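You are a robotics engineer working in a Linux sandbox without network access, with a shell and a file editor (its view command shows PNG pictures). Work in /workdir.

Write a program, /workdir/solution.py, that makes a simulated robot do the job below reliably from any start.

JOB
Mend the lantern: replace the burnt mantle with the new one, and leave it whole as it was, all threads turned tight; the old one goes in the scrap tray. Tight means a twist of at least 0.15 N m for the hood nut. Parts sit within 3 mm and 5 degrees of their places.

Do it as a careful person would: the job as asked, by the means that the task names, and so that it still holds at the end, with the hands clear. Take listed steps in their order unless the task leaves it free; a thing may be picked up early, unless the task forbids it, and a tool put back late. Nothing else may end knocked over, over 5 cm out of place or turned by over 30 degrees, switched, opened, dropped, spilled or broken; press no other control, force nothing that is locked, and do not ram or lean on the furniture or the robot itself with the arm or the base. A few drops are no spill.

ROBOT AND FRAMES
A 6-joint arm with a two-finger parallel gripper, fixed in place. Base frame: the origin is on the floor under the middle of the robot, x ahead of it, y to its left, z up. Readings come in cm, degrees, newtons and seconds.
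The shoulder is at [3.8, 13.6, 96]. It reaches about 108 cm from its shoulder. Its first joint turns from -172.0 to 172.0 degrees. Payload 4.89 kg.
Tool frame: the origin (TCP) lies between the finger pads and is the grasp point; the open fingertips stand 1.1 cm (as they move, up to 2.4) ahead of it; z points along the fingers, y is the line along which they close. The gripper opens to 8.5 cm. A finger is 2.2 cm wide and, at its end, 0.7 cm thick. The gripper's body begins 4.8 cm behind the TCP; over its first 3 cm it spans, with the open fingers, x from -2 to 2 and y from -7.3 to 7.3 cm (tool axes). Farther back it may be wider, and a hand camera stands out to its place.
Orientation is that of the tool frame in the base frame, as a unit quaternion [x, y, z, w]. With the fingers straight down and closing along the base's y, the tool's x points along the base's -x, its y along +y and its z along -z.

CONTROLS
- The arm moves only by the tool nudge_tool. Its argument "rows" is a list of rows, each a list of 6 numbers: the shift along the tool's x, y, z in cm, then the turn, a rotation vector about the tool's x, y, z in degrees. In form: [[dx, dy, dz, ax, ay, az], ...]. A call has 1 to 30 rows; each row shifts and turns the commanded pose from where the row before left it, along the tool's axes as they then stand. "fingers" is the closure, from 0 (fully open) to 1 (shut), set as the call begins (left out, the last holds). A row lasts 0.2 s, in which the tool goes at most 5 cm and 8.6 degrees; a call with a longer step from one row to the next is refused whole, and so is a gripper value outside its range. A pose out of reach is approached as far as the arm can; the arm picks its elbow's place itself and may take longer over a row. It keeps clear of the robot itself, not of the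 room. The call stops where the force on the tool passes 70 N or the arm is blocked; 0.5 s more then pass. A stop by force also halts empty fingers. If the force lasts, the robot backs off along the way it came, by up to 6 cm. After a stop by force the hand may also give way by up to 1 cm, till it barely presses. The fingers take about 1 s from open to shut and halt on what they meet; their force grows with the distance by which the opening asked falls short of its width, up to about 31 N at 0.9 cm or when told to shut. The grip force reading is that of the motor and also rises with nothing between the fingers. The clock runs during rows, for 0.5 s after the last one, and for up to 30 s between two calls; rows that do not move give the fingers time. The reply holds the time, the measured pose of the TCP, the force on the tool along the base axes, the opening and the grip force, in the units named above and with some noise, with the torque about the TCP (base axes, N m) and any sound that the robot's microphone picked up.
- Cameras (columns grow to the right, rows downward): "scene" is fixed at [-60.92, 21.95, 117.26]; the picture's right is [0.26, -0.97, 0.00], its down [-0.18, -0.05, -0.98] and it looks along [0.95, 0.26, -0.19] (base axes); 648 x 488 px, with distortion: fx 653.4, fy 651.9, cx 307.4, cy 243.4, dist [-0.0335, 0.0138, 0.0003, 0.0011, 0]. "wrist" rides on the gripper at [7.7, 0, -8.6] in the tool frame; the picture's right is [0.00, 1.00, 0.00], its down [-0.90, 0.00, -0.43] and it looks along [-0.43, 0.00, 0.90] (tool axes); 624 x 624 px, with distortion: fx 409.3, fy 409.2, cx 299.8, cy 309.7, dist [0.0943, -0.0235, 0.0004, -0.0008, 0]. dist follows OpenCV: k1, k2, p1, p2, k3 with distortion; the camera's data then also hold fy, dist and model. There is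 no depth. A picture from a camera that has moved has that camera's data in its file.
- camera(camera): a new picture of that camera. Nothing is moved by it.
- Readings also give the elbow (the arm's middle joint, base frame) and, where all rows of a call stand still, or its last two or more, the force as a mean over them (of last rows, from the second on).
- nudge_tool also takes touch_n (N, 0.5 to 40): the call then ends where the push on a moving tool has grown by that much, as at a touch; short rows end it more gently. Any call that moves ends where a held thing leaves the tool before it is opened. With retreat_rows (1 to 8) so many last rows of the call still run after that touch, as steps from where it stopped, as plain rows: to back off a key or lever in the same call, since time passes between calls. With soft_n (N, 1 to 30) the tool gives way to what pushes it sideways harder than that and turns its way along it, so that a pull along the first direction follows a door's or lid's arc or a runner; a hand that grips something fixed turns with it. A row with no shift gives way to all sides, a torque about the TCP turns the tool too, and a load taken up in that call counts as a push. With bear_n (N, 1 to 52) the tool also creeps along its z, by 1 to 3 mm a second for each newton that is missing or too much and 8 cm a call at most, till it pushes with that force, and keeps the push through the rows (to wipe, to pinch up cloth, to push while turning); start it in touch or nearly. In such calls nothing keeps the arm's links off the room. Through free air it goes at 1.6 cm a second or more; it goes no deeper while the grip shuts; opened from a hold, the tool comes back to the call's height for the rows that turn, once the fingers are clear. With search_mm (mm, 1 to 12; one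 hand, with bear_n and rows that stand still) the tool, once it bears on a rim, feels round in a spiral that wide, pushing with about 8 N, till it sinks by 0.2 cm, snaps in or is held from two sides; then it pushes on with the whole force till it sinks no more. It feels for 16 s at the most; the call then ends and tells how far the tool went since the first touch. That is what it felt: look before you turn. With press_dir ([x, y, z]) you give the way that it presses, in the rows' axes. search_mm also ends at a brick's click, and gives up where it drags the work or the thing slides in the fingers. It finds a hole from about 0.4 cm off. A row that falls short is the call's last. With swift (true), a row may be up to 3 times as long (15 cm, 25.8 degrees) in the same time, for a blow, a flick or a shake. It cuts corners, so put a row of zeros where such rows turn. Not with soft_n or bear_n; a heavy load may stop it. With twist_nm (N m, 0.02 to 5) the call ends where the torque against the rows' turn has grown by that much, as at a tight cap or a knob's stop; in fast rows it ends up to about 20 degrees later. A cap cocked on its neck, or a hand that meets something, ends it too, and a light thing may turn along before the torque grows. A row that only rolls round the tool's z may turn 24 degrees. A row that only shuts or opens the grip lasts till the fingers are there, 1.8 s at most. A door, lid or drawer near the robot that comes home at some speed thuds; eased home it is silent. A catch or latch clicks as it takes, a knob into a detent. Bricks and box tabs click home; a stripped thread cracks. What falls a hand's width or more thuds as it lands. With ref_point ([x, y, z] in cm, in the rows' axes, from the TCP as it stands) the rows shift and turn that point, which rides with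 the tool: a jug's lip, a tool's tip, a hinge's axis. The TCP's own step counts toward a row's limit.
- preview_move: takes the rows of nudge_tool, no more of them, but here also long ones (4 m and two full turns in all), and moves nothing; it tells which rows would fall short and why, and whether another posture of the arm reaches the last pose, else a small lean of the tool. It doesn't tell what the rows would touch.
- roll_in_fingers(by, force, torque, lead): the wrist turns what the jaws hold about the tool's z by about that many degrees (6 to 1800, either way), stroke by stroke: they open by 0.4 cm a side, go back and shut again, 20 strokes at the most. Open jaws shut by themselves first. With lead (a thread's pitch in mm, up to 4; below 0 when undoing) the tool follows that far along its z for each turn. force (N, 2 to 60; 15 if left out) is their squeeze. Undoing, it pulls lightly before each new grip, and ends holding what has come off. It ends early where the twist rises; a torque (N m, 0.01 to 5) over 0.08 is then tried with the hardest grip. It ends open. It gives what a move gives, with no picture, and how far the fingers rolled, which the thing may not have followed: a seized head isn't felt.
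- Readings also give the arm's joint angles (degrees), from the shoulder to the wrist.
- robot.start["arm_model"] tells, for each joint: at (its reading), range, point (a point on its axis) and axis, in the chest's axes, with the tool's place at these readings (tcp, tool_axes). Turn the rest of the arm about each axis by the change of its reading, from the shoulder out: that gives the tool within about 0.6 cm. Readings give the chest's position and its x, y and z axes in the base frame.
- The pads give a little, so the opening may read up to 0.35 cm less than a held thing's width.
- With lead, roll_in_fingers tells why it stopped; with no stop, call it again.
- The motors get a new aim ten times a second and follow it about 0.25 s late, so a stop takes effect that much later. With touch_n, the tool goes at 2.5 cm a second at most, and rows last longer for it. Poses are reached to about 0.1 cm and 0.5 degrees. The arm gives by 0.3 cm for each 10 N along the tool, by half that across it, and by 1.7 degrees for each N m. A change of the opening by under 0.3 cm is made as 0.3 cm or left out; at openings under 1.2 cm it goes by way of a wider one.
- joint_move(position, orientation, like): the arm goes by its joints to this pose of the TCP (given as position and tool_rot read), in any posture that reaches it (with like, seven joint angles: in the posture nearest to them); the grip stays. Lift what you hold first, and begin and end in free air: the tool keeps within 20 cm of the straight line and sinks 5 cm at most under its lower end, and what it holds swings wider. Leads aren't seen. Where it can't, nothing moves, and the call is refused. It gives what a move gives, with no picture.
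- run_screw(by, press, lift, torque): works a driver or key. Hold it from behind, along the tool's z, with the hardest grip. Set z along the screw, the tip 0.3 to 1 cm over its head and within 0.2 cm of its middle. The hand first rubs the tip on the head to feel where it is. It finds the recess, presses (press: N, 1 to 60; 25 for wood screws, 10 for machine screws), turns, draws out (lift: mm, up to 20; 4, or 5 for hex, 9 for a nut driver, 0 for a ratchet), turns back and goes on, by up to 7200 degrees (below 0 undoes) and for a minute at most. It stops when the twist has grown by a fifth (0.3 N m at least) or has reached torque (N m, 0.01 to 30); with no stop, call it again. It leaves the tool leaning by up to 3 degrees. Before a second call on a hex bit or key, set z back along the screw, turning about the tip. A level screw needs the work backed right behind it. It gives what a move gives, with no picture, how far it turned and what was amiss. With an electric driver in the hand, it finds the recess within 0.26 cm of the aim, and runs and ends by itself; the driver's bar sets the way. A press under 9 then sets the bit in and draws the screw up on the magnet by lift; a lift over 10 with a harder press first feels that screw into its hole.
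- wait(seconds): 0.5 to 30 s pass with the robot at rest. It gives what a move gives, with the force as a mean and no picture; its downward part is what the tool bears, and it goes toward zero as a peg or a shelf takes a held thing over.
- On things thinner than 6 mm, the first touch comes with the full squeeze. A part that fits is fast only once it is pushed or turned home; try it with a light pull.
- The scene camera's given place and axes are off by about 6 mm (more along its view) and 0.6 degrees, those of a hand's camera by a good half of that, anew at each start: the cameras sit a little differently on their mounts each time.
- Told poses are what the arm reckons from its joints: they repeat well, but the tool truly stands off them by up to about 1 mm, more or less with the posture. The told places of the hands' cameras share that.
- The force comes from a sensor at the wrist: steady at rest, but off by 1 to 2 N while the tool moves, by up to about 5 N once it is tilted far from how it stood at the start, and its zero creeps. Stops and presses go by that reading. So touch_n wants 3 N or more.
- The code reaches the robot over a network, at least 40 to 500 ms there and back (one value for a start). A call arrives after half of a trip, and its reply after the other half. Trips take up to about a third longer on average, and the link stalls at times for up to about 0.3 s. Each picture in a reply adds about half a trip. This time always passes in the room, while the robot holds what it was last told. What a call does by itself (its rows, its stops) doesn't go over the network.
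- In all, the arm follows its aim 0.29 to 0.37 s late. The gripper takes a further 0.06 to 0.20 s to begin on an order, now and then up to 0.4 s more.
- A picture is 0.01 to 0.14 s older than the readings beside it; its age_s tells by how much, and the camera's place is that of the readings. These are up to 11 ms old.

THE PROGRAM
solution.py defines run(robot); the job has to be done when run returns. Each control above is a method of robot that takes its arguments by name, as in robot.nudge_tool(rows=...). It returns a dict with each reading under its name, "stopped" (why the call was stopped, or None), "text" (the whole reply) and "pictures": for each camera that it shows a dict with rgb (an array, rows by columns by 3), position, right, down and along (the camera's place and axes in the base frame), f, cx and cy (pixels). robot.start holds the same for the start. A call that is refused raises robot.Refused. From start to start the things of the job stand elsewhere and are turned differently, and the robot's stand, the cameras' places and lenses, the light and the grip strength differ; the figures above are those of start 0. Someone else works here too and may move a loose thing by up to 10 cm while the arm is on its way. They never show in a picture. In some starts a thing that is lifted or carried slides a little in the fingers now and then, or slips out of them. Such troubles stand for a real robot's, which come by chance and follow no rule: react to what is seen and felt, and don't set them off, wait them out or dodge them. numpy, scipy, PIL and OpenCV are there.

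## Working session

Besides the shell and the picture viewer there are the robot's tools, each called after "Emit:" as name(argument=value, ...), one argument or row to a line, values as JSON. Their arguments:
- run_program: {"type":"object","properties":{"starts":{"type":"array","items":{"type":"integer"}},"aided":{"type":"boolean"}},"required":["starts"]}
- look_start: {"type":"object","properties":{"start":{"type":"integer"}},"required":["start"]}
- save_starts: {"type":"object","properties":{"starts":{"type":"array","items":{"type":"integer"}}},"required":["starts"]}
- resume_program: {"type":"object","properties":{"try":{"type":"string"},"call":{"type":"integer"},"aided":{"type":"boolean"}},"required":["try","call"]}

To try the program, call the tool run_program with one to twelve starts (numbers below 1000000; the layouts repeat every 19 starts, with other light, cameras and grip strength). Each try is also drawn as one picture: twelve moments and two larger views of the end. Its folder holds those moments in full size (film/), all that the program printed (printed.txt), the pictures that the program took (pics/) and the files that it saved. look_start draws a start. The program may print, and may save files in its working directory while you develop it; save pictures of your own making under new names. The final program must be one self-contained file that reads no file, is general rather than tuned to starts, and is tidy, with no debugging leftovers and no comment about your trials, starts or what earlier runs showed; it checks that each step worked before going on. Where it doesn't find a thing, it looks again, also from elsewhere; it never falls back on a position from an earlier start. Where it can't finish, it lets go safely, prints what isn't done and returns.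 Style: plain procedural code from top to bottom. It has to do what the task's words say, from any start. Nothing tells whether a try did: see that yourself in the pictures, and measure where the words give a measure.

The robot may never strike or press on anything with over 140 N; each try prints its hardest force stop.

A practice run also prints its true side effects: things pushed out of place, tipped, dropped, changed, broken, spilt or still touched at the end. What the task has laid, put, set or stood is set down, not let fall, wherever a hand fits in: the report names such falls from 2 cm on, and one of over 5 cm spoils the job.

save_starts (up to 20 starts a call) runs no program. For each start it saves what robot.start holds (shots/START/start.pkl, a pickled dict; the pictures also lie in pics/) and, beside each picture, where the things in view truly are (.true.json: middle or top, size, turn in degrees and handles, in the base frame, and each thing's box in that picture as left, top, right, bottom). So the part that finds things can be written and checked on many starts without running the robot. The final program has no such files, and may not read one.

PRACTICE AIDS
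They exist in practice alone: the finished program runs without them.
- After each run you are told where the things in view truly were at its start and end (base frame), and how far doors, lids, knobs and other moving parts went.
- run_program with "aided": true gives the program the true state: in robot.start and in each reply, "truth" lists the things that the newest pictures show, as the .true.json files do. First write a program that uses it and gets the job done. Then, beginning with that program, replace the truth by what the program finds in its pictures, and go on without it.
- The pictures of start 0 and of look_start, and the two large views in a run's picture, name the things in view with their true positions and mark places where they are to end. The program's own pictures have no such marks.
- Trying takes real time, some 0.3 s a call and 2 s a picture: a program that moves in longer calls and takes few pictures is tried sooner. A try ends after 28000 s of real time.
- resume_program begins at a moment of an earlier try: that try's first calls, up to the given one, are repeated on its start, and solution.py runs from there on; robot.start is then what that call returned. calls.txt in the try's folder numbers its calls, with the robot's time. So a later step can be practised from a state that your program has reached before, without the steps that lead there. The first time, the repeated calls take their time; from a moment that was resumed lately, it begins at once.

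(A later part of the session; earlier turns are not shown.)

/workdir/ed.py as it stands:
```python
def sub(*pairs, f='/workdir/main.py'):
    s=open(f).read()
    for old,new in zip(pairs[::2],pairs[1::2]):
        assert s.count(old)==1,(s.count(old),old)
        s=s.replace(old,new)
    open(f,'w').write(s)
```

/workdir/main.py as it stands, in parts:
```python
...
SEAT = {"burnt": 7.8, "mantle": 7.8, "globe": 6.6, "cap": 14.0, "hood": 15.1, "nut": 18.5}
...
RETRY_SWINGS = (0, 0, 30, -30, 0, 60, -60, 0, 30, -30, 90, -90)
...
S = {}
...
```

```bash
cd /workdir && sed -n 420,860p main.py
```

```text
def spot_tray(pics):
    tray = spot_area(pics, "tray", TRAY_RIM)
    return tray if tray is not None and np.abs(tray["half"] - [8.5, 6.5]).max() < 1.7 else None


def known_things(but=None):
    things = stack(S["lantern"], S["on_rod"]) + list(S["loose"].values())
    return [thing for thing in things if thing["name"] != but]


def fit_resting(pic, thing):
    """Fits a part that rests on the board, the table or the tray to a picture."""
    lying = 10 < tilt_of(thing) < 170
    ways = [[1, 0, 0, 0, 0, 0], [0, 1, 0, 0, 0, 0]] + [[0, 0, 0, 0, 0, 15]] * bool(lying)
    (thing,), score = refit(pic, [thing], ways, known_things(but=thing["name"]), reaches=(4, 2.5, 2))
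    if thing["name"] == "nut" and not lying:
        # The nut has much the same outline either way up; upside down it shows its dark hole.
        face = middle(thing) + extent(thing, UP) * UP
        light = sample(pic["colour"], project(pic, np.array([face] + [face + 0.6 * heading(a) for a in range(0, 360, 45)])))
        hole = light[1:, 2].min() - light[0, 2] > 0.2
        score = score + 0.2 * hole if hole == (tilt_of(thing) > 90) else 0
    return thing, score


def likely_places(pic, name):
    """Places on and round the board that are worth a closer search for a part, and how far round them to search."""
    cells = level_grid(np.r_[S["board"]["centre"], 0], S["board"]["half"][0] + 8, 0.25)
    cells[..., 2] = ground(cells) + min(HEIGHT[name] / 2, 3)
    allowed = (beyond(S["board"], cells) < 12) & in_view(pic, cells)
    if name == "globe":
        return cells[::28, ::28][allowed[::28, ::28]], 3.7
    for other in known_things(but=name):
        if other["name"] != "globe" and name != "base":
            allowed &= np.linalg.norm((cells - middle(other))[..., :2], axis=2) > 0.9 * RADIUS[other["name"]]
    like = coloured_like(pic, name, cells)
    inner, outer = (int(4 * k * RADIUS[name]) | 1 for k in (1.6, 4))
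    peaks = (cv2.blur(like, (inner, inner)) - 0.8 * cv2.blur(like, (outer, outer))) * allowed
    places = []
    while len(places) < 4 and peaks.max() > 0.2:
        places.append(cells[np.unravel_index(np.argmax(peaks), peaks.shape)])
        peaks[np.linalg.norm(cells - places[-1], axis=2) < 1.5 * RADIUS[name]] = 0
    return places, 0.7 + 0.4 * RADIUS[name]


def colour_score(pic, thing):
    """From 0 to 1, how far the picture has a part's colour where the part is supposed to be."""
    if thing["name"] == "globe":
        return 1.0
    return min(4 * coloured_like(pic, thing["name"], level_grid(middle(thing), 0.6 * RADIUS[thing["name"]], 0.2)).mean(), 1)


def best_pose(pic, name, places, radius):
    """The pose of a resting part near the places that fits the picture best, and its score."""
    yaws = range(0, 180 if name in EITHER_WAY_UP else 360, 15)
    others, best, best_score = known_things(but=name), None, 0
    for tilt in RESTS[name]:
        axes = [turn(tilt * heading(yaw + 90)) @ UP for yaw in (yaws if tilt % 180 else [0])]
        guesses = [slide_to_lines(pic, resting(name, place, axis), others, radius) for place in places for axis in axes]
        guesses = [thing for thing, _ in sorted(guesses, key=lambda guess: -guess[1]) if in_full_sight(pic, thing, others)]
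        for thing in guesses[:3]:
            thing, score = fit_resting(pic, resting(name, middle(thing), thing["axis"]))
            score *= colour_score(pic, thing)
            if score > best_score:
                best, best_score = thing, score
    return best, best_score


def in_full_sight(pic, thing, others):
    body = level_grid(middle(thing), 0.7 * RADIUS[thing["name"]], 0.35 * RADIUS[thing["name"]]).reshape(-1, 3)
    return in_sight(pic, np.vstack([body, body + extent(thing, UP) * UP]), others).mean() > 0.7


def spot_part(pic, name):
    """A part that stands or lies anywhere in the picture; or None."""
    thing, score = best_pose(pic, name, *likely_places(pic, name))
    return thing if score > FOUND else None


# ---------------------------------------------------------------- moving

def tool_now():
    """The measured place and axes of the tool."""
    return np.array(S["reply"]["position"], float), Rot.from_quat(S["reply"]["tool_rot"]).as_matrix()


def wrist_angle():
    return S["reply"]["joint angles"][-1]


def yaw_and_lean():
    """The commanded yaw and lean; the yaw is counted as the wrist has wound, so it may pass 180 degrees."""
    wound = S["reply"]["joint angles"][0] - wrist_angle()
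    yaw = wound + (yaw_of(S["R"][:, 1]) - 90 - wound + 180) % 360 - 180
    return yaw, np.degrees(np.arctan2(S["R"][:, 2] @ heading(yaw), -S["R"][2, 2]))


def nudge(rows, **options):
    """Runs rows, keeps track of the commanded pose, and notices when a held part is gone."""
    S["reply"] = reply = S["robot"].nudge_tool(rows=np.array(rows, float).tolist(), **options)
    for row in rows:
        S["p"], S["R"] = S["p"] + S["R"] @ row[:3], S["R"] @ turn(row[3:])
    if reply["stopped"] or "out of reach" in reply["text"]:
        S["p"], S["R"] = tool_now()
    if S["held"] and reply["gripper_width"] < S["held"]["width"] - 0.36:
        S["held"] = None
        raise Mishap("it slipped out of the fingers")
    return reply


def move(p, yaw=None, lean=None, step=4.0, **options):
    """Goes straight to a pose; tells whether it was stopped on the way."""
    yaw0, lean0 = yaw_and_lean()
    swing = np.array([0 if yaw is None else yaw - yaw0, 0 if lean is None else lean - lean0])
    shift = np.array(p, float) - S["p"]
    n = int(max(np.linalg.norm(shift) / step, np.linalg.norm(swing) / 7)) + 1
    axes = [S["R"]] + [down(*([yaw0, lean0] + swing * (i + 1) / n)) for i in range(n)]
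    rows = [np.r_[a.T @ shift / n, Rot.from_matrix(a.T @ b).as_rotvec(degrees=True)] for a, b in zip(axes, axes[1:])]
    for i in range(0, n, 30):
        if nudge(rows[i:i + 30], **options)["stopped"]:
            return True
    return False


def go(p, yaw=None, lean=None, step=4.0):
    """Goes to a pose through free air."""
    if move(p, yaw, lean, step) and move(p, yaw, lean, 0.5, touch_n=6):
        raise Mishap("the hand was stopped on its way")


def feel(rise, step, touch=4):
    """Goes straight up or down, slowly, till it touches something; tells whether it did."""
    return move(S["p"] + rise * UP, step=step, touch_n=touch)


def settle():
    """Takes out what is left between the commanded and the measured pose."""
    p, R = S["p"], S["R"]
    for _ in range(3):
        now_p, now_R = tool_now()
        twist = Rot.from_matrix(now_R.T @ R).as_rotvec(degrees=True)
        if np.linalg.norm((p - now_p)[:2]) < 0.05 and abs((p - now_p)[2]) < 0.1 and np.linalg.norm(twist) < 0.4:
            return
        nudge([0.8 * np.r_[np.clip(R.T @ (p - now_p), -1, 1), np.clip(twist, -3, 3)]])
        S["p"], S["R"] = p, R


def jaws(width):
    return nudge([STILL], fingers=float(np.clip(1 - width / 8.5, 0, 1)))["gripper_width"]


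def roll(angle, rise=0.0, **options):
    """Rolls about the tool's z, and then rises along it; tells whether it was stopped."""
    n = int(abs(angle) / 23) + 1
    return bool(nudge([[0, 0, 0, 0, 0, angle / n]] * n + [[0, 0, -rise, 0, 0, 0]] * bool(rise), **options)["stopped"])


def held_part(p, R):
    """The held part as it stands with the tool at this pose."""
    return part(S["held"]["name"], p + R @ S["held"]["foot"], R @ S["held"]["axis"])


def take_as_held(thing, width):
    p, R = tool_now()
    S["held"] = {"name": thing["name"], "foot": (thing["foot"] - p) @ R, "axis": thing["axis"] @ R, "width": width}


def hang(p, thing=None):
    """How far the hand, or the part in it, reaches below the TCP."""
    return 2.7 if thing is None else max(2.7, p[2] - middle(thing)[2] + extent(thing, -UP))


def clear_height(p, thing=None):
    """The height of the TCP at which the hand, with this part in it, passes over the lantern."""
    return S["lantern"][2] + (NUT_TOP if "nut" in S["on_rod"] else HEIGHT["base"]) + 1.3 + hang(p, thing)


def rise_clear(*poses):
    """Goes straight up till the hand passes over everything, also when turned to these axes; gives that height."""
    z = max(clear_height(S["p"], S["held"] and held_part(S["p"], R)) for R in (S["R"], *poses))
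    if S["p"][2] < z - 0.05:
        go([*S["p"][:2], z], step=2.0)
    return z


def travel(p, yaw, lean):
    """Goes up, and across to over a place."""
    z = rise_clear(down(yaw, lean))
    go([p[0], p[1], max(z, p[2])], yaw, lean)


# ---------------------------------------------------------------- planning

def arm_at(angles):
    """The points and axes of the joints and the pose of the tool at these joint angles."""
    arm = S["arm"]
    R, t, points, axes = arm["chest axes"], arm["chest"], [], []
    for point, axis, change in zip(arm["point"], arm["axis"], angles - arm["at"]):
        points.append(R @ point + t)
        axes.append(R @ axis)
        step = turn(axes[-1] * change)
        R, t = step @ R, step @ (t - points[-1]) + points[-1]
    return np.array(points), np.array(axes), R @ arm["tcp"] + t, R @ arm["tool_axes"].T


def posture(p, yaw, lean):
    """The joints' points with the tool at this pose; None if the arm can't take it with ease."""
    arm, R = S["arm"], down(yaw, lean)
    angles = arm["at"].copy()
    angles[0] += yaw_of(p - S["shoulder"]) - yaw_of(arm_at(angles)[2] - S["shoulder"])
    angles[-1] = angles[0] - yaw
    for _ in range(30):
        points, axes, tcp, tool = arm_at(angles)
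        miss = np.r_[p - tcp, 30 * cv2.Rodrigues(R @ tool.T)[0].ravel()]
        if np.linalg.norm(miss) < 0.05:
            free = (angles > arm["range"][:, 0] + 8) & (angles < arm["range"][:, 1] - 8)
            return points if free[np.ptp(arm["range"], axis=1) > 0].all() and 20 < angles[-2] < 160 else None
        jacobian = np.hstack([np.cross(axes, tcp - points), 30 * axes]).T
        change = np.degrees(jacobian.T @ np.linalg.solve(jacobian @ jacobian.T + 0.5 * np.eye(6), miss))
        angles += change / max(1, np.abs(change).max() / 20)
    return None


def obstacles(but=()):
    """Upright cylinders (x, y, radius, top) round all that stands on the table."""
    x, y, z = S["lantern"]
    out = list(S["blocked"])
    if "base" not in but:
        out += [(x, y, radius, z + top) for radius, top in ((6.4, 3.6), (5.4, 4.6), (3.7, 7.4), (0.5, NUT_TOP))]
        out += [(x, y, RADIUS[name], z + height + HEIGHT[name]) for name, height in S["on_rod"].items()]
    for name, thing in S["loose"].items():
        if name not in but:
            radius = max(extent(thing, heading(yaw)) for yaw in range(0, 360, 30))
            out.append((*middle(thing)[:2], radius, middle(thing)[2] + extent(thing, UP)))
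    if "tray" not in but:
        tray = S["tray"]
        out += [(*(tray["centre"] + tray["axes"] @ ((tray["half"] - 3.2) * (u, v))), 3.5, z + TRAY_RIM)
                for u in (-1, -0.33, 0.33, 1) for v in (-1, 0, 1)]
    return np.array(out + [(0, 0, 0, -100)])


def room_for(thing, p, yaw, lean, width):
    """The least gap round the hand and wrist when they come down to a part; -inf where the arm can't go."""
    joints = posture(p, yaw, lean)
    if joints is None or posture([p[0], p[1], clear_height(p, thing)], yaw, lean) is None:
        return -np.inf
    h, tip = min(width + SPARE, 8.5) / 2, tip_ahead(width)
    fingers = [(x, side * y, z, r) for side in (-1, 1) for x, y, z, r in (
        (-0.6, h + 0.35, tip - 0.5, 0.5), (0.6, h + 0.35, tip - 0.5, 0.5), (0, h + 0.4, tip - 2.2, 1.1),
        (0, h + 1.2, tip - 4.2, 1.4), (0, 0.35 * h + 3.9, -6.2, 2.0))]
    balls = np.array(fingers + [(0, 0, -7, 2.5), (0, 0, -11, 4.2), (0, 0, -16, 4.5), (8.3, 0, -10, 3.2)])
    centres = np.vstack([p + balls[:, :3] @ down(yaw, lean).T, joints[-3:], joints[-3:].mean(0)])
    radii = np.r_[balls[:, 3], [6.0] * 4]
    others = obstacles(but=[thing["name"], "base" if np.linalg.norm((thing["foot"] - S["lantern"])[:2]) < 1 else None,
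                            "tray" if beyond(S["tray"], middle(thing)) < 0 else None])
    aside = np.linalg.norm(centres[:, None, :2] - others[:, :2], axis=2) - others[:, 2]
    gaps = np.hypot(np.maximum(aside, 0), np.maximum(centres[:, 2:] - others[:, 3], 0)).min(1) - radii
    heights = centres[:, 2] - S["lantern"][2]
    # What stands behind the board or beside it isn't surveyed, so the hand goes there only if it has to.
    along, back = ((centres[:, :2] - S["board"]["centre"]) @ S["board"]["axes"]).T
    unknown = np.minimum(S["board"]["half"][0] + 5 - np.abs(along), S["board"]["half"][1] + 2 + 0.25 * heights - back)
    unknown = (unknown - radii).min()
    return min(gaps.min(), (heights - radii)[len(fingers):].min(), max(unknown, 0.3 + 0.03 * unknown))


def tips_below(lean):
    """How far the corners of the fingertips reach below the middle of the pads."""
    return PAD * np.cos(np.radians(lean)) + 1.1 * abs(np.sin(np.radians(lean)))


def grip_place(thing, yaw, lean, width, offset):
    """Where the TCP has to be to grip a part, with the fingertips clear of what is under them."""
    grip = GRIP[thing["name"]]
    if tilt_of(thing) < 10:
        pad, floor = thing["foot"] + grip["at"] * UP, thing["foot"][2] + grip["floor"]
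    else:
        pad, floor = middle(thing), middle(thing)[2] - extent(thing, -UP) + 0.2
    pad[2] = max(pad[2], floor + tips_below(lean))
    return pad + offset * heading(yaw) - (tip_ahead(width) - PAD) * down(yaw, lean)[:, 2]


def easy_yaws(first=None, every=15):
    """Yaws of the hand at these intervals, those that face away from the shoulder first; a retry shifts the order."""
    first = S["yaw"] if first is None else first
    yaws = first + np.arange(-360, 361, every)
    return sorted(yaws[np.abs(yaws - S["yaw"]) < 170], key=lambda yaw: abs(yaw - S["yaw"] - S["swing"]))


def holds_on(thing, leans, offsets=(0,)):
    """The ways (yaw, lean, width, offset along the yaw) to grip a part, the easiest first."""
    name, tilt = thing["name"], tilt_of(thing)
    width = GRIP[name]["width"] if tilt < 10 or name != "cap" else 2 * RADIUS[name]
    if not 10 < tilt < 170:
        ways = [(yaw, width) for yaw in easy_yaws()]
    else:
        along = yaw_of(thing["axis"])
        ways = [(yaw, width) for yaw in easy_yaws(along, 180)]
        if name in ("mantle", "burnt"):
            ways += [(yaw, HEIGHT[name]) for yaw in easy_yaws(along + 90, 180)]
        if name == "nut":
            ways += [(yaw, 2 * extent(thing, heading(yaw + 90))) for yaw in easy_yaws(along + 15, 30)]
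    return [(yaw, lean, width, offset) for offset in offsets for lean in leans for yaw, width in ways]


def roomiest(holds, things, least):
    """The first hold with ample room at all the things, else the one with most, if that is the least needed."""
    best, most = None, least
    for hold in holds:
        room = min(room_for(thing, grip_place(thing, *hold), *hold[:3]) for thing in things)
        if room > 1.0:
            return hold
        if room > most + 0.02:
            best, most = hold, room
    return best


def place_for_held(place, yaw, lean):
    """The held part at rest over a place with the hand turned so, and where the TCP is then."""
    turned = held_part(np.zeros(3), down(yaw, lean))
    thing = resting(turned["name"], place, turned["axis"])
    return thing, thing["foot"] - turned["foot"]


def free_place(yaws, lean):
    """A clear place on the board for the held part, near the lantern, and the first of the yaws that suits it."""
    name = S["held"]["name"]
    cells = level_grid(S["lantern"], 46, 2.0).reshape(-1, 3)
    others = obstacles()
    if "mantle" in S["loose"]:
        lane = middle(S["loose"]["mantle"]) - np.outer([0, 6, 12], heading(S["yaw"]))
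        others = np.vstack([others, [(x, y, 3.0, 0) for x, y, _ in lane]])
    gaps = (np.linalg.norm(cells[:, None, :2] - others[:, :2], axis=2) - others[:, 2]).min(1) - RADIUS[name]
    edge = -beyond(S["board"], cells) - RADIUS[name]
    far = np.linalg.norm((cells - S["shoulder"])[:, :2], axis=1)
    score = (np.minimum(np.minimum(gaps, edge + 1), 5.5) - 0.05 * np.linalg.norm(cells - S["lantern"], axis=1)
             - 0.3 * np.maximum(far - 80, 0))
    for i in np.argsort(-score)[:150]:
        for yaw in yaws:
            thing, p = place_for_held(cells[i], yaw, lean)
            if min(gaps[i], edge[i]) > 1.5 and room_for(thing, p, yaw, lean, S["held"]["width"]) > 1.5:
                return cells[i], yaw
    raise Unfinished(f"there is no free place for {TITLE[name]}")


# ---------------------------------------------------------------- looking

def look():
    raw = S["robot"].camera(camera="wrist")["pictures"]["wrist"]
    return mounted(prepare(raw, (*tool_now(), S["reply"]["gripper_width"])), S["fix"])


def look_from_above(place, yaw):
    """A wide view of a place, from as near to it as the arm reaches."""
    p = np.r_[place[:2], S["lantern"][2] + 30] - 6 * heading(yaw)
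    for _ in range(20):
        if posture(p, yaw, 0) is None:
            p -= 2 * heading(yaw_of(p - S["shoulder"]))
    travel(p, yaw, 0)
    return look()


def look_closely(thing):
    """A view of a part from as near as there is room for the hand."""
    for rise in (5, 9, 14):
        p = middle(thing) + (extent(thing, UP) + rise) * UP
        for lean, yaw in ((lean, yaw) for lean in (0, 20) for yaw in easy_yaws(every=30)):
            if room_for(thing, p, yaw, lean, 8.5) > 1.5:
                travel(p * [1, 1, 0], yaw, lean)
                feel(p[2] - S["p"][2], 0.5)
                return look()
    return look_from_above(middle(thing), yaw_of(S["lantern"] - middle(thing)))


def lookouts(first):
    """Wide views of the table: round a place first, then all along the board, facing one way after the other."""
    yield look_from_above(first, S["yaw"])
    board = S["board"]
    places = [board["centre"] + board["axes"][:, 0] * board["half"][0] * k for k in (-0.65, -0.3, 0.05, 0.45)]
    places.sort(key=lambda place: np.linalg.norm(place - first[:2]))
    for swing in (0, 90, -90):
        for place in places:
            yield look_from_above(place, S["yaw"] + swing)


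def measure_lantern(pic, perhaps=()):
    """Brings the lantern's place up to date, also if it was moved; tells whether it is in the picture.

    Those parts that are perhaps on the rod may hide some of it."""
    others = list(S["loose"].values()) + ([held_part(*tool_now())] if S["held"] else [])

    def fitted(foot):
        base, *above = stack(foot, {name: SEAT[name] for name in perhaps} | S["on_rod"])
        (base,), score = refit(pic, [base], 0.5 * np.eye(2, 6), above + others)
        return base["foot"], score

    foot, score = fitted(S["lantern"])
    if score < FOUND:
        guesses = [slide_to_lines(pic, part("base", [*place[:2], foot[2]]), others, 5)[0]["foot"]
                   for place in likely_places(pic, "base")[0]]
        foot, score = max([(foot, score)] + [fitted(guess) for guess in guesses], key=lambda found: found[1])
    if score > SEEN:
        S["lantern"] = foot
    return score > SEEN


def measure_held(pic):
    """Brings the held part's pose in the fingers up to date: it may have slid down or turned between the pads."""
    p, R = tool_now()
    was, others = held_part(p, R), known_things()
    shifts = [np.r_[size * way, 0, 0, 0] for size, way in zip((0.3, 0.1, 0.4), R.T)]
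    (thing,), score = refit(pic, [was], shifts, others)
    for slide in (0, 0.7, -0.7):
        if score < 0.8:
            guess, _ = slide_to_lines(pic, shifted(was, np.r_[slide * R[:, 2], 0, 0, 0]), others, 0.7, R.T[::2])
            (guess,), guess_score = refit(pic, [guess], shifts, others)
            if guess_score > score + 0.03:
                thing, score = guess, guess_score
    (tilted,), tilted_score = refit(pic, [thing], shifts + [np.r_[0, 0, 0, 6 * R[:, 1]]], others, (8, 5, 3, 2))
    if tilted_score > score + 0.07:
        thing, score = tilted, tilted_score
    if score < SEEN:
        raise Mishap("it isn't seen in the fingers as it should be")
    take_as_held(thing, S["held"]["width"])


def spot_on_rod(pic, name, heights):
    """The one of these heights at which a part is seen on the rod; or None."""
    others = known_things(but=name)
    for height in heights:
        guess = part(name, S["lantern"] + height * UP)
        (thing,), score = refit(pic, [guess], np.diag([0.1, 0.1, 0.4, 0, 0, 0])[:3], others)
        aside, found = np.linalg.norm((thing["foot"] - S["lantern"])[:2]), (thing["foot"] - S["lantern"])[2]
        if score > FOUND and aside < 0.3 and found > SEAT[name] - 0.3:
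            return SEAT[name] if found < SEAT[name] + 0.3 else found
    return None


def where(name):
    if name in S["on_rod"]:
        return part(name, S["lantern"] + S["on_rod"][name] * UP)
```

```bash
cd /workdir && sed -n 860,1320p main.py
```

```text
        return part(name, S["lantern"] + S["on_rod"][name] * UP)
    return S["loose"].get(name)


def forget(name):
    S["on_rod"].pop(name, None)
    S["loose"].pop(name, None)


def measure(name, radius):
    """Measures a part anew from where the hand is; it has to be within the radius of where it was."""
    pic, was = look(), where(name)
    if name in S["on_rod"]:
        seen = measure_lantern(pic)
    else:
        thing, _ = slide_to_lines(pic, was, known_things(but=name), radius)
        S["loose"][name], score = fit_resting(pic, thing)
        seen = score > SEEN
    if not seen or np.linalg.norm(middle(where(name)) - middle(was)) > radius:
        raise Mishap("it isn't where it was")
    return where(name)


def find(name):
    """Searches the rod and the table for a part; a find counts when a second view from nearby bears it out."""
    jaws(8.5)
    last = S["p"]
    for pic in lookouts(S["lantern"]):
        if measure_lantern(pic, [name]):
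            break
    else:
        raise Unfinished("the lantern isn't to be seen")
    travel(S["lantern"], S["yaw"], 0)
    pic = look()
    measure_lantern(pic, [name])
    height = spot_on_rod(pic, name, np.arange(SEAT[name], HEIGHT["base"], 0.8))
    if height is not None:
        S["on_rod"][name] = height
        return
    for pic in lookouts(last):
        thing = spot_part(pic, name)
        if thing is None:
            continue
        thing, score = best_pose(look_from_above(middle(thing), S["yaw"] + 30), name, [middle(thing)], 2.0)
        if score > SEEN:
            thing, score = best_pose(look_closely(thing), name, [middle(thing)], 1.5)
        if score > FOUND:
            S["loose"][name] = thing
            return
    raise Unfinished(f"{TITLE[name]} isn't to be found")


def find_tray(pics):
    S["tray"] = spot_tray(pics)
    wide = lookouts(S["lantern"])
    while S["tray"] is None:
        pic = next(wide, None)
        if pic is None:
            raise Unfinished("the scrap tray isn't to be found")
        pics = pics[-2:] + [pic]
        S["tray"] = spot_tray(pics)


def find_lantern():
    """Finds the lantern in the scene camera, or else by looking round, and takes a view of it from above."""
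    start = S["p"]
    for yaw in (None, 60, 0, -60, 120):
        if yaw is not None:
            go(start, yaw, 25)
        foot = spot_lantern(prepare(S["robot"].camera(camera="scene")["pictures"]["scene"]))
        if foot is None:
            foot = spot_lantern(look())
        if foot is not None:
            S["yaw"] = yaw_of(foot - S["shoulder"])
            p = foot + 34 * UP - 12 * heading(S["yaw"])
            go([*S["p"][:2], max(S["p"][2], p[2])])
            go(p, S["yaw"], 0)
            pic = look()
            S["lantern"] = spot_lantern(pic)
            if S["lantern"] is not None:
                return pic
    raise Unfinished("the lantern isn't to be found")


def calibrate(pics, height_sigma):
    """Fits the wrist camera's mount and the lantern's foot to views from several sides."""
    def scene(v):
        things = stack(S["lantern"] + v[:3], OUTSIDE)
        return [view for pic in pics for view in views(mounted(pic, S["fix"] + v[3:]), things)]

    x, score = fit(scene, np.array([1, 1, height_sigma, 0.5, 0.5, 0.7, 0.5, 0.5, 0.5]), (14, 10, 6, 4, 2.5, 2))
    if score < 0.7:
        raise Mishap("the views of the lantern don't agree")
    S["lantern"], S["fix"] = S["lantern"] + x[:3], S["fix"] + x[3:]


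def touch_nut(doubt):
    """The height of the nut's top, by touch; it is expected within doubt of its place."""
    go(S["lantern"] + (NUT_TOP + tip_ahead(0) + doubt) * UP, S["yaw"], 0)
    jaws(0)
    touched = feel(-2 * doubt, 0.1)
    top = tool_now()[0][2] - tip_ahead(0)
    go(S["p"] + 2 * UP)
    if not touched:
        raise Mishap("the nut isn't felt")
    return top


def survey():
    """Finds the lantern, sets the camera right on it, and finds the board, the tray and the new mantle."""
    for _ in range(3):
        try:
            jaws(8.5)
            wide, pics = find_lantern(), []
            for swing, height in ((0, 25.5), (-90, 24.5), (0, 23.5), (90, 24.5)):
                go(S["lantern"] + height * UP, S["yaw"] + swing, 0)
                pics.append(look())
            calibrate(pics, 1.0)
            S["lantern"][2] = touch_nut(2.0) - NUT_TOP
            calibrate(pics, 0.001)
            break
        except Mishap as why:
            print(f"Surveying again: {why}.")
            S["fix"] = np.zeros(6)
    else:
        raise Unfinished("the lantern can't be measured")
    pics = [mounted(pic, S["fix"]) for pic in [wide] + pics]
    ring = np.array([S["lantern"] + 11 * heading(yaw) for yaw in range(0, 360, 6)])
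    colours = [sample(pic["colour"], project(pic, ring[in_view(pic, ring)])) for pic in pics]
    S["wood"] = np.median(np.vstack(colours), axis=0)
    S["board"] = spot_area(pics, "board", 0)
    if S["board"] is None:
        raise Unfinished("the board isn't to be seen")
    find_tray(pics)
    mantle = spot_part(pics[0], "mantle")
    if mantle is None:
        find("mantle")
    else:
        S["loose"]["mantle"] = mantle


# ---------------------------------------------------------------- the nut

def stroke_to(limit):
    """The longest roll towards a limit of the wrist that is a whole number of the nut's eight flats."""
    return 45 * np.trunc((limit - wrist_angle()) / 45)


def grip_nut():
    """Shuts the fingers on two flats of the nut."""
    width = jaws(0)
    if 2.3 < width < 2.7:
        jaws(NUT_OPEN)
        roll(18 if wrist_angle() < 0 else -18)
        width = jaws(0)
    if not 1.9 < width < 2.7:
        raise Mishap("the fingers didn't shut on the nut")
    return width


def unscrew():
    """Undoes the nut stroke by stroke till it follows a light pull; ends holding it."""
    grip_nut()
    for _ in range(16):
        jaws(NUT_OPEN)
        roll(stroke_to(ROLL_LIMIT))
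        width = grip_nut()
        stroke = stroke_to(-ROLL_LIMIT)
        roll(stroke, rise=-PITCH * stroke / 360)
        before = tool_now()[0][2]
        nudge([[0, 0, -0.22, 0, 0, 0]] + [STILL] * 3)
        if tool_now()[0][2] - before > 0.13:
            return width
        nudge([[0, 0, 0.22, 0, 0, 0]])
    raise Unfinished("the hood nut doesn't come off")


def screw_down():
    """Runs the nut down stroke by stroke, tightens it while pressing the lantern down, and checks its height."""
    S["held"] = None
    nudge([[0, 0, 0.06, 0, 0, 0]])
    for _ in range(14):
        stroke = stroke_to(ROLL_LIMIT)
        if roll(stroke, twist_nm=0.09):
            break
        jaws(NUT_OPEN)
        go([*S["lantern"][:2], max(S["p"][2] - PITCH * stroke / 360, S["lantern"][2] + NUT_TOP + 0.95)])
        roll(stroke_to(-ROLL_LIMIT))
        grip_nut()
    else:
        raise Mishap("the thread doesn't take")
    for _ in range(4):
        jaws(NUT_OPEN)
        go([*S["lantern"][:2], S["lantern"][2] + NUT_TOP + 1.1])
        roll(stroke_to(-60))
        grip_nut()
        slack = nudge([[0, 0, 0.1, 0, 0, 0]] * 4 + [STILL] * 2)["wrist_torque"][2]
        twist = 0
        while twist < TIGHT and wrist_angle() < 60:
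            roll(3)
            twist = S["reply"]["wrist_torque"][2] - min(max(slack, -0.03), 0.03)
        if twist >= TIGHT:
            break
    jaws(NUT_OPEN)
    S["on_rod"]["nut"] = SEAT["nut"]
    rise_clear()
    if twist < TIGHT:
        raise Mishap("it doesn't get tight")
    proud = touch_nut(1.0) - S["lantern"][2] - NUT_TOP
    if proud > 0.2:
        raise Mishap(f"it is tight {proud:.1f} cm over its place")
    print(f"The nut is tight with {twist:.2f} N m, {proud:+.2f} cm from its first height.")


# ---------------------------------------------------------------- picking and placing

def pick(name, hold):
    """Grips a part, measuring it on the way down, and lifts it clear."""
    thing, on_rod, (yaw, lean, width, _) = where(name), name in S["on_rod"], hold
    p = grip_place(thing, *hold)
    travel([p[0], p[1], 0], yaw, lean)
    jaws(width + SPARE)
    if not on_rod:
        hover = max(middle(thing)[2] + extent(thing, UP) + 2, S["lantern"][2] + 6) + hang(p)
        go([p[0], p[1], hover], step=2.0)
    p = grip_place(measure(name, 2.0), *hold)
    go([p[0], p[1], S["p"][2]])
    if feel(p[2] - S["p"][2], 0.5, touch=5):
        raise Mishap("the fingers met something on the way down")
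    thing = measure(name, 0.6)
    go(grip_place(thing, *hold), step=0.3)
    settle()
    if name == "nut" and on_rod:
        got = unscrew()
        thing = part(name, tool_now()[0] + thing["foot"] - grip_place(thing, *hold))
    else:
        asked = 0 if GRIP[name]["hard"] else width - 0.55
        got = jaws(asked)
        if not max(asked + 0.25, 0.55 * width) < got < width + 0.45:
            raise Mishap("the fingers didn't shut on it")
    across = S["R"][:, 1]
    take_as_held(shifted(thing, np.r_[across * (across @ (tool_now()[0] - middle(thing))), 0, 0, 0]), got)
    forget(name)
    if on_rod and feel(clear_height(S["p"], thing) - S["p"][2], 0.5, touch=8):
        release()
        raise Mishap("it sticks on the rod")
    rise_clear()


def release():
    """Opens the fingers and goes straight up."""
    width, S["held"] = S["held"]["width"], None
    jaws(width + SPARE)


def set_down(place, yaw, lean):
    """Sets the held part down on the board or in the tray by touch, and sees that it is there."""
    thing, p = place_for_held(place, yaw, lean)
    travel([p[0], p[1], 0], yaw, lean)
    go(p + 9.5 * UP, step=2.0)
    if feel(-8.2, 0.5) or not feel(-2.0, 0.12):
        S["blocked"].append((*place[:2], 3.0, S["lantern"][2] + 8))
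        raise Mishap("it doesn't come to rest where it should")
    release()
    go(p + (extent(thing, UP) + 7) * UP, step=1.5)
    S["loose"][thing["name"]] = thing
    measure(thing["name"], 1.5)


def park(yaws=None, lean=None):
    rise_clear()
    yaw_now, lean_now = yaw_and_lean()
    lean = lean_now if lean is None else lean
    place, yaw = free_place(yaws or [yaw_now] + easy_yaws(), lean)
    set_down(place, yaw, lean)


def seen_in_tray(name):
    pic = look_from_above(S["tray"]["centre"], S["yaw"])
    thing, score = fit_resting(pic, slide_to_lines(pic, S["loose"][name], known_things(but=name), 1.5)[0])
    find_tray([pic])
    return score > SEEN and beyond(S["tray"], middle(thing)) < -1.5


def put_in_tray():
    """Looks where the tray is now, sets the held part down in it, and sees that it is inside."""
    name, (yaw, lean) = S["held"]["name"], yaw_and_lean()
    find_tray([look_from_above(S["tray"]["centre"], yaw)])
    set_down(S["tray"]["centre"], yaw, lean)
    if not seen_in_tray(name):
        raise Mishap("it isn't in the tray")


def put_on_rod():
    """Lines the held part up with the rod and lowers it by touch, feeling round a little where it catches."""
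    name, (yaw, lean) = S["held"]["name"], yaw_and_lean()
    seat = SEAT[name] + THREAD * (name == "nut")

    def height():
        return held_part(*tool_now())["foot"][2] - S["lantern"][2]

    travel(S["lantern"] - held_part(np.zeros(3), S["R"])["foot"], yaw, lean)
    for aside in FEELERS:
        pic = look()
        if not measure_lantern(pic):
            raise Mishap("the lantern isn't where it was")
        measure_held(pic)
        thing = held_part(*tool_now())
        if np.linalg.norm((thing["foot"] - S["lantern"])[:2]) > 1.5:
            travel(S["lantern"] - held_part(np.zeros(3), S["R"])["foot"], yaw, lean)
            continue
        tilt = np.degrees(np.arctan2(thing["axis"] @ heading(yaw), thing["axis"][2]))
        if abs(tilt) > 8 or (abs(tilt) > 3 and name == "nut"):
            raise Mishap("it has turned in the fingers")
        if abs(tilt) > 2:
            lean += tilt
        clear = thing["foot"][2] - S["lantern"][2] > HEIGHT["base"] - 0.1
        foot = [*S["lantern"][:2], thing["foot"][2]] + down(yaw) @ [*aside, 0] * (1.0 if clear else 0.5)
        if clear:
            foot[2] = max(foot[2], S["lantern"][2] + HEIGHT["base"] + 0.3)
        go(foot - held_part(np.zeros(3), down(yaw, lean))["foot"], yaw, lean, step=0.5)
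        settle()
        touched = False
        for level, step in ((HEIGHT["base"] - HEIGHT[name] - 1.4, 0.15), (seat + 1.0, 0.5), (seat - 0.5, 0.12)):
            level = max(level, seat - 0.5)
            if not touched and height() > level + 0.1:
                touched = feel(level - height(), step, touch=3)
        if not touched:
            raise Mishap("it doesn't come to rest on the lantern")
        if height() < seat + (0.2 if name == "nut" else 0.35):
            break
        go(S["p"] + 0.4 * UP, step=0.2)
    else:
        raise Mishap("it doesn't go onto the rod")
    if name == "nut":
        return screw_down()
    release()
    rise_clear()
    pic = look()
    if not measure_lantern(pic, [name]) or spot_on_rod(pic, name, [seat]) != seat:
        raise Mishap("it isn't seen in its place")
    S["on_rod"][name] = seat


def righting_holds(thing):
    """Holds with which a part that isn't upright can be turned towards it, each with the lean to set it down."""
    tilt, holds = tilt_of(thing), {}
    swing = min(tilt, 90)
    for yaw, _, width, _ in holds_on(thing, [0]):
        ahead = thing["axis"] @ heading(yaw)
        if abs(thing["axis"] @ heading(yaw + 90)) > 0.1:
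            continue
        for side, lean, after in ((-1, 33, 33 - swing), (1, 33 - swing, 33)):
            if tilt > 170 or thing["name"] in EITHER_WAY_UP or side * ahead > 0:
                offset = side * max(tips_below(after) + 0.2 - extent(thing, -side * heading(yaw)), 0)
                holds[yaw, lean, width, offset] = after
    return holds


def rearrange(name):
    """Stands a part up that lies, or else moves it to where it is easier to get at."""
    thing = where(name)
    if name in S["on_rod"]:
        raise Unfinished(f"{TITLE[name]} can't be reached on the rod")
    if tilt_of(thing) > 10 and name == "hood":
        raise Unfinished("the hood lies upside down")
    holds = righting_holds(thing) if tilt_of(thing) > 10 else {}
    hold = roomiest(holds, [thing], 0.5)
    if hold is not None:
        pick(name, hold)
        return park(easy_yaws(), holds[hold])
    hold = roomiest(holds_on(thing, ANY_LEAN, (0, -0.6, 0.6)), [thing], -0.3)
    if hold is None:
        raise Unfinished(f"{TITLE[name]} can't be reached")
    pick(name, hold)
    park(sorted(easy_yaws(), key=lambda yaw: round(down(yaw, hold[1]) @ S["held"]["axis"] @ heading(S["yaw"]), 2)))


def direct_hold(name, goal):
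    """A hold with which a part can go straight from where it is to the goal; or None."""
    thing = where(name)
    if goal == "tray":
        leans = GRIP[name]["leans"] if name in S["on_rod"] else ANY_LEAN
        return roomiest(holds_on(thing, leans), [thing, resting(name, S["tray"]["centre"], thing["axis"])], 0.1)
    if tilt_of(thing) > 10:
        return None
    ends = [thing] + [part(name, S["lantern"] + SEAT[name] * UP)] * (goal == "rod")
    return roomiest(holds_on(thing, GRIP[name]["leans"]), ends, 0.4)


def bring(name, goal):
    """Takes a part from wherever it is to the board, the tray or the rod, and starts over when a step fails."""
    for S["swing"] in RETRY_SWINGS:
        try:
            if S["held"] and goal == "rod":
                park()
            if not S["held"] and where(name) is None:
                find(name)
                if goal == "rod" and name != "nut" and S["on_rod"].get(name) == SEAT[name]:
                    return
                if goal == "tray" and beyond(S["tray"], middle(where(name))) < -1.5:
                    return
            if not S["held"]:
                hold = direct_hold(name, goal)
                if hold is None:
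                    rearrange(name)
                    continue
                pick(name, hold)
            {"board": park, "tray": put_in_tray, "rod": put_on_rod}[goal]()
            print(f"{S['reply']['clock']:.0f} s: {TITLE[name]} is {'in' if goal == 'tray' else 'on'} the {goal}.")
            return
        except Mishap as why:
            print(f"{S['reply']['clock']:.0f} s: starting over with {TITLE[name]}: {why}.")
            if not S["held"]:
                forget(name)
                nudge([STILL] * 10)
                jaws(max(GRIP[name]["width"] + SPARE, S["reply"]["gripper_width"]))
    raise Unfinished(f"{TITLE[name]} didn't get to the {goal}")


def let_go_and_withdraw():
    """Sets down what is still held, and takes the hand up and back."""
    for _ in range(3):
        try:
            if S["held"]:
                park()
            if S["lantern"] is not None:
                rise_clear()
                go(S["p"] + 6 * UP - 10 * heading(S["yaw"]))
            return
        except (Mishap, Unfinished) as why:
            print(f"While letting go: {why}.")


def run(robot):
    start = robot.start
    arm = {key: np.array(value, float) for key, value in start["arm_model"].items()}
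    arm.update({"chest": np.array(start["chest position"], float), "chest axes": np.array(start["chest axes"], float).T})
    S.update(robot=robot, reply=start, arm=arm, fix=np.zeros(6), held=None, lantern=None, tray=None, loose={}, blocked=[],
             on_rod={name: SEAT[name] for name in ("burnt", "globe", "cap", "hood", "nut")})
    S["p"], S["R"] = tool_now()
    S["shoulder"] = arm_at(arm["at"])[0][0]
    steps = [(name, "board") for name in ("nut", "hood", "cap", "globe")] + [("burnt", "tray")]
    steps += [(name, "rod") for name in ("mantle", "globe", "cap", "hood", "nut")]
    try:
        survey()
        while steps:
            bring(*steps[0])
            steps.pop(0)
        print("The lantern is mended.")
    except (Mishap, Unfinished, robot.Refused) as why:
        print(f"Stopped: {why}. Not done: " + ", ".join(f"{TITLE[name]} to the {goal}" for name, goal in steps) + ".")
    let_go_and_withdraw()
```

```bash
cd /workdir && cat ed.py mk.sh fn.sh tail.py drop.py dv2.py
```

```text
def sub(*pairs, f='/workdir/main.py'):
    s=open(f).read()
    for old,new in zip(pairs[::2],pairs[1::2]):
        assert s.count(old)==1,(s.count(old),old)
        s=s.replace(old,new)
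    open(f,'w').write(s)
#!/bin/bash
cat /workdir/main.py /workdir/tail.py $1 > /workdir/solution.py
mkd () 
{ 
    ( echo;
    echo "DROP_NAMES = $1";
    cat drop.py ) > /tmp/d.py;
    ./mk.sh /tmp/d.py
}


# ======== development logging only
import pickle as _pk, time as _t
_N = {'base':'lantern base','burnt':'burnt mantle','mantle':'new mantle','globe':'glass globe','cap':'heat cap','hood':'lantern hood','nut':'hood nut'}
_D = {"n": 0, "T": {}, "log": open("log.txt", "w")}
def _log(*a):
    print(f"{S['reply']['clock']:6.1f}", *[np.round(x, 2).tolist() if isinstance(x, (np.ndarray, float, np.floating)) else x for x in a], file=_D["log"], flush=True)
def _err(thing):
    t = _D["T"].get(_N[thing["name"]])
    return None if t is None else ("err", np.round(middle(thing) - t["centre"], 2).tolist(), "tilt", round(tilt_of(thing)), t["tilt"])
def look():
    r = S["robot"].camera(camera="wrist"); raw = r["pictures"]["wrist"]
    t = r.get("truth") or []
    _D["T"] = {x["name"]: x for x in (t["things"] if isinstance(t, dict) else t)}
    _D["n"] += 1
    import sys as _s
    by = _s._getframe(1).f_code.co_name + "<" + _s._getframe(2).f_code.co_name
    keep = {k: v for k, v in S.items() if k != "robot" and k != "reply"}
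    _pk.dump(dict(raw, rgb=cv2.imencode(".png", raw["rgb"])[1], S=keep, by=by, reply={**{k: v for k, v in S["reply"].items() if k != "pictures"}, "truth": list(_D["T"].values())}), open("%03d.pkl" % _D["n"], "wb"))
    _log("look", _D["n"], by, np.array(S["reply"]["position"]), np.array(yaw_and_lean()).round())
    return mounted(prepare(raw, (*tool_now(), S["reply"]["gripper_width"])), S["fix"])
def _wrap(name, after):
    f = globals()[name]
    def g(*a, **k):
        r = f(*a, **k); after(r, *a, **k); return r
    globals()[name] = g
_wrap("refit", lambda r, pic, things, ways, *a, **k: _log("    refit", things[0]["name"], len(ways), r[1], "moved", middle(r[0][0]) - middle(things[0]), _err(r[0][0])))
_nudge = nudge
def nudge(rows, **k):
    try:
        return _nudge(rows, **k)
    finally:
        r = S["reply"]; (r["stopped"] or "heard" in r["text"] or "out of reach" in r["text"]) and _log("  stop", str(r["stopped"])[:60], "THUD" * ("heard" in r["text"]), "REACH" * ("out of reach" in r["text"]), r["position"], r["wrist_force"], r["wrist_torque"][2], r["gripper_width"])
_wrap("calibrate", lambda r, *a: _log("calibrate", S["lantern"], S["fix"]))
_wrap("roomiest", lambda r, *a: _log("hold", r and np.array(r)))
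_wrap("free_place", lambda r, *a: _log("place", r[0] - S["lantern"], r[1]))
_wrap("take_as_held", lambda r, th, w: _log("  held", th["name"], S["held"]["foot"], S["held"]["axis"], w, _err(th)))
_wrap("grip_nut", lambda r: _log("  nut", r, wrist_angle(), S["reply"]["position"], S["reply"]["wrist_force"]))
_wrap("touch_nut", lambda r, d: _log("touch", r))
_wrap("bring", lambda r, *a: _log("=== done", a))
_print = print
def print(*a, **k):
    _print(*a, **k)
    if "file" not in k: _log("PRINT", *a)
_run = run
def run(robot):
    try:
        _run(robot)
    finally:
        _D["log"].close()


# ======== development: deliberate drops
import os as _os
_rng = np.random.default_rng(int.from_bytes(_os.urandom(4), "big"))
_DROP = {"names": DROP_NAMES, "when": None, "goal": None}
_n2, _b2, _g2 = nudge, bring, go
def bring(name, goal):
    _DROP["when"] = _rng.uniform(8, 34) if (name, goal) in _DROP["names"] else None
    return _b2(name, goal)
def nudge(rows, **k):
    if S["held"] and _DROP["when"] is not None and "fingers" not in k and S["p"][2] > 0:
        way = np.cumsum(np.linalg.norm(np.array(rows)[:, :3], axis=1))
        if way[-1] > _DROP["when"]:
            n = int(np.searchsorted(way, _DROP["when"])) + 1
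            _DROP["when"] = None
            _n2(rows[:n], **k)
            w = S["held"]["width"]
            print("DROP", S["held"]["name"], np.round(S["p"] - S["lantern"], 1).tolist())
            _n2([STILL], fingers=1 - min(w + 0.6, 8.5) / 8.5)
            return _n2([STILL] * 2, fingers=1 - (w - 0.55) / 8.5)
        _DROP["when"] -= way[-1]
    return _n2(rows, **k)
import pickle, glob, cv2, numpy as np, time, importlib
from scipy.spatial.transform import Rotation as Rot
from dv import load, tile, NAMES
import main as M
S=M.S
np.set_printoptions(precision=2,suppress=True,linewidth=200)
FX=pickle.load(open('fix2.pkl','rb'))
def getpic(f, fix=None):
    p=load(f); r=p['reply']
    hand=(np.array(r['position']),Rot.from_quat(r['tool_rot']).as_matrix(),r['gripper_width']) if 'tool_rot' in r and p['rgb'].shape[0]==624 else None
    q=M.prepare(p,hand); q['T']=p['T']; q['rgb']=p['rgb']
    return q if fix is None else M.mounted(q,fix)
def draw(pic, views, sc=2, crop=None):
    im=cv2.resize(pic['rgb'],None,fx=sc,fy=sc,interpolation=cv2.INTER_CUBIC)
    for _,th,oth in views:
        arms,n,goal,w,sh=M.match(pic,th,oth,3)
        for u,ww,s in zip(M.project(pic,th['foot']+arms),w,sh):
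            cv2.circle(im,tuple(np.round((u+0.5)*sc-0.5).astype(int)),1,(255,255,0) if ww>0.4 and abs(s)<1.5 else (255,0,255),-1)
    return im if crop is None else im[max(int(crop[1]*sc),0):int(crop[3]*sc),max(int(crop[0]*sc),0):int(crop[2]*sc)]
def setup(run):
    ps=[getpic(f,FX[run]) for f in sorted(glob.glob(f'{run}/00[13456]_*.pkl'))]
    L=np.array(ps[1]['T']['hood nut']['centre']); L[2]=73.5
    S.update(lantern=L,shoulder=np.array([6,0,96.]),on_rod=['burnt','globe','cap','hood','nut'],loose={},tray=None)
    ring=np.array([L+11*M.heading(a) for a in range(0,360,6)])
    S['wood']=np.median(np.vstack([M.sample(p['colour'],M.project(p,ring[M.in_view(p,ring)])) for p in ps]),0)
    S['board']=M.spot_area(ps,'board',0); S['tray']=M.spot_tray(ps)
    return ps,L
def sync(p):
    S['on_rod']=[];S['loose']={}
    T=p['T']
    if 'lantern base' in T: S['lantern']=np.r_[T['lantern base']['centre'][:2],73.5]
    for n,N in NAMES.items():
        if n=='base' or N not in T: continue
        c=np.array(T[N]['centre'])
        if abs(c[2]-73.5-M.SEAT[n]-M.HEIGHT[n]/2)<0.25 and np.linalg.norm((c-S['lantern'])[:2])<0.6: S['on_rod'].append(n)
        elif c[2]<74.1+M.HEIGHT[n]/2: S['loose'][n]=M.resting(n,c)
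def restore(f):
    """Loads a picture of the dev build with the program's state at that moment."""
    p=load(f); S.clear(); S.update(p['S']); S['reply']=p['reply']
    q=M.mounted(M.prepare(p,(*M.tool_now(),p['reply']['gripper_width'])),S['fix']); q['T']=p['T']; q['rgb']=p['rgb']
    return q
def zoom(p,c,views=(),half=40,sc=5):
    u=M.project(p,np.array(c,float)); 
    rgb=cv2.copyMakeBorder(p['rgb'],half,half,half,half,0)
    x,y=np.clip(np.round(u).astype(int),0,623)
    im=cv2.resize(rgb[y:y+2*half,x:x+2*half],None,fx=sc,fy=sc,interpolation=cv2.INTER_CUBIC)
    for _,th,oth in views:
        arms,n,goal,w,sh=M.match(p,th,oth,3)
        for v,ww,s in zip(M.project(p,th['foot']+arms),w,sh):
            cv2.circle(im,tuple(np.round((v-[x,y]+half+0.5)*sc-0.5).astype(int)),2,(0,255,255) if ww>0.4 and abs(s)<1.5 else (255,0,255),-1)
    return im
```

```bash
cd /workdir && python3 - <<'E'
from ed import sub
sub('''    S.update(robot=robot, reply=start, arm=arm, fix=np.zeros(6), held=None, lantern=None, tray=None, loose={}, blocked=[],
             on_rod={name: SEAT[name] for name in ("burnt", "globe", "cap", "hood", "nut")})''',
'''    S.update(robot=robot, reply=start, arm=arm, fix=np.zeros(6), held=None, lantern=None, tray=None, loose={}, swing=0,
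             blocked=[], on_rod={name: SEAT[name] for name in ("burnt", "globe", "cap", "hood", "nut")})''')
sub('''    for S["swing"] in RETRY_SWINGS:
        try:''','''    for swing in RETRY_SWINGS:
        S["swing"] = swing
        try:''')
E
cp main.py solution.py && python3 -c "import solution"
```

```text
(no output)
```

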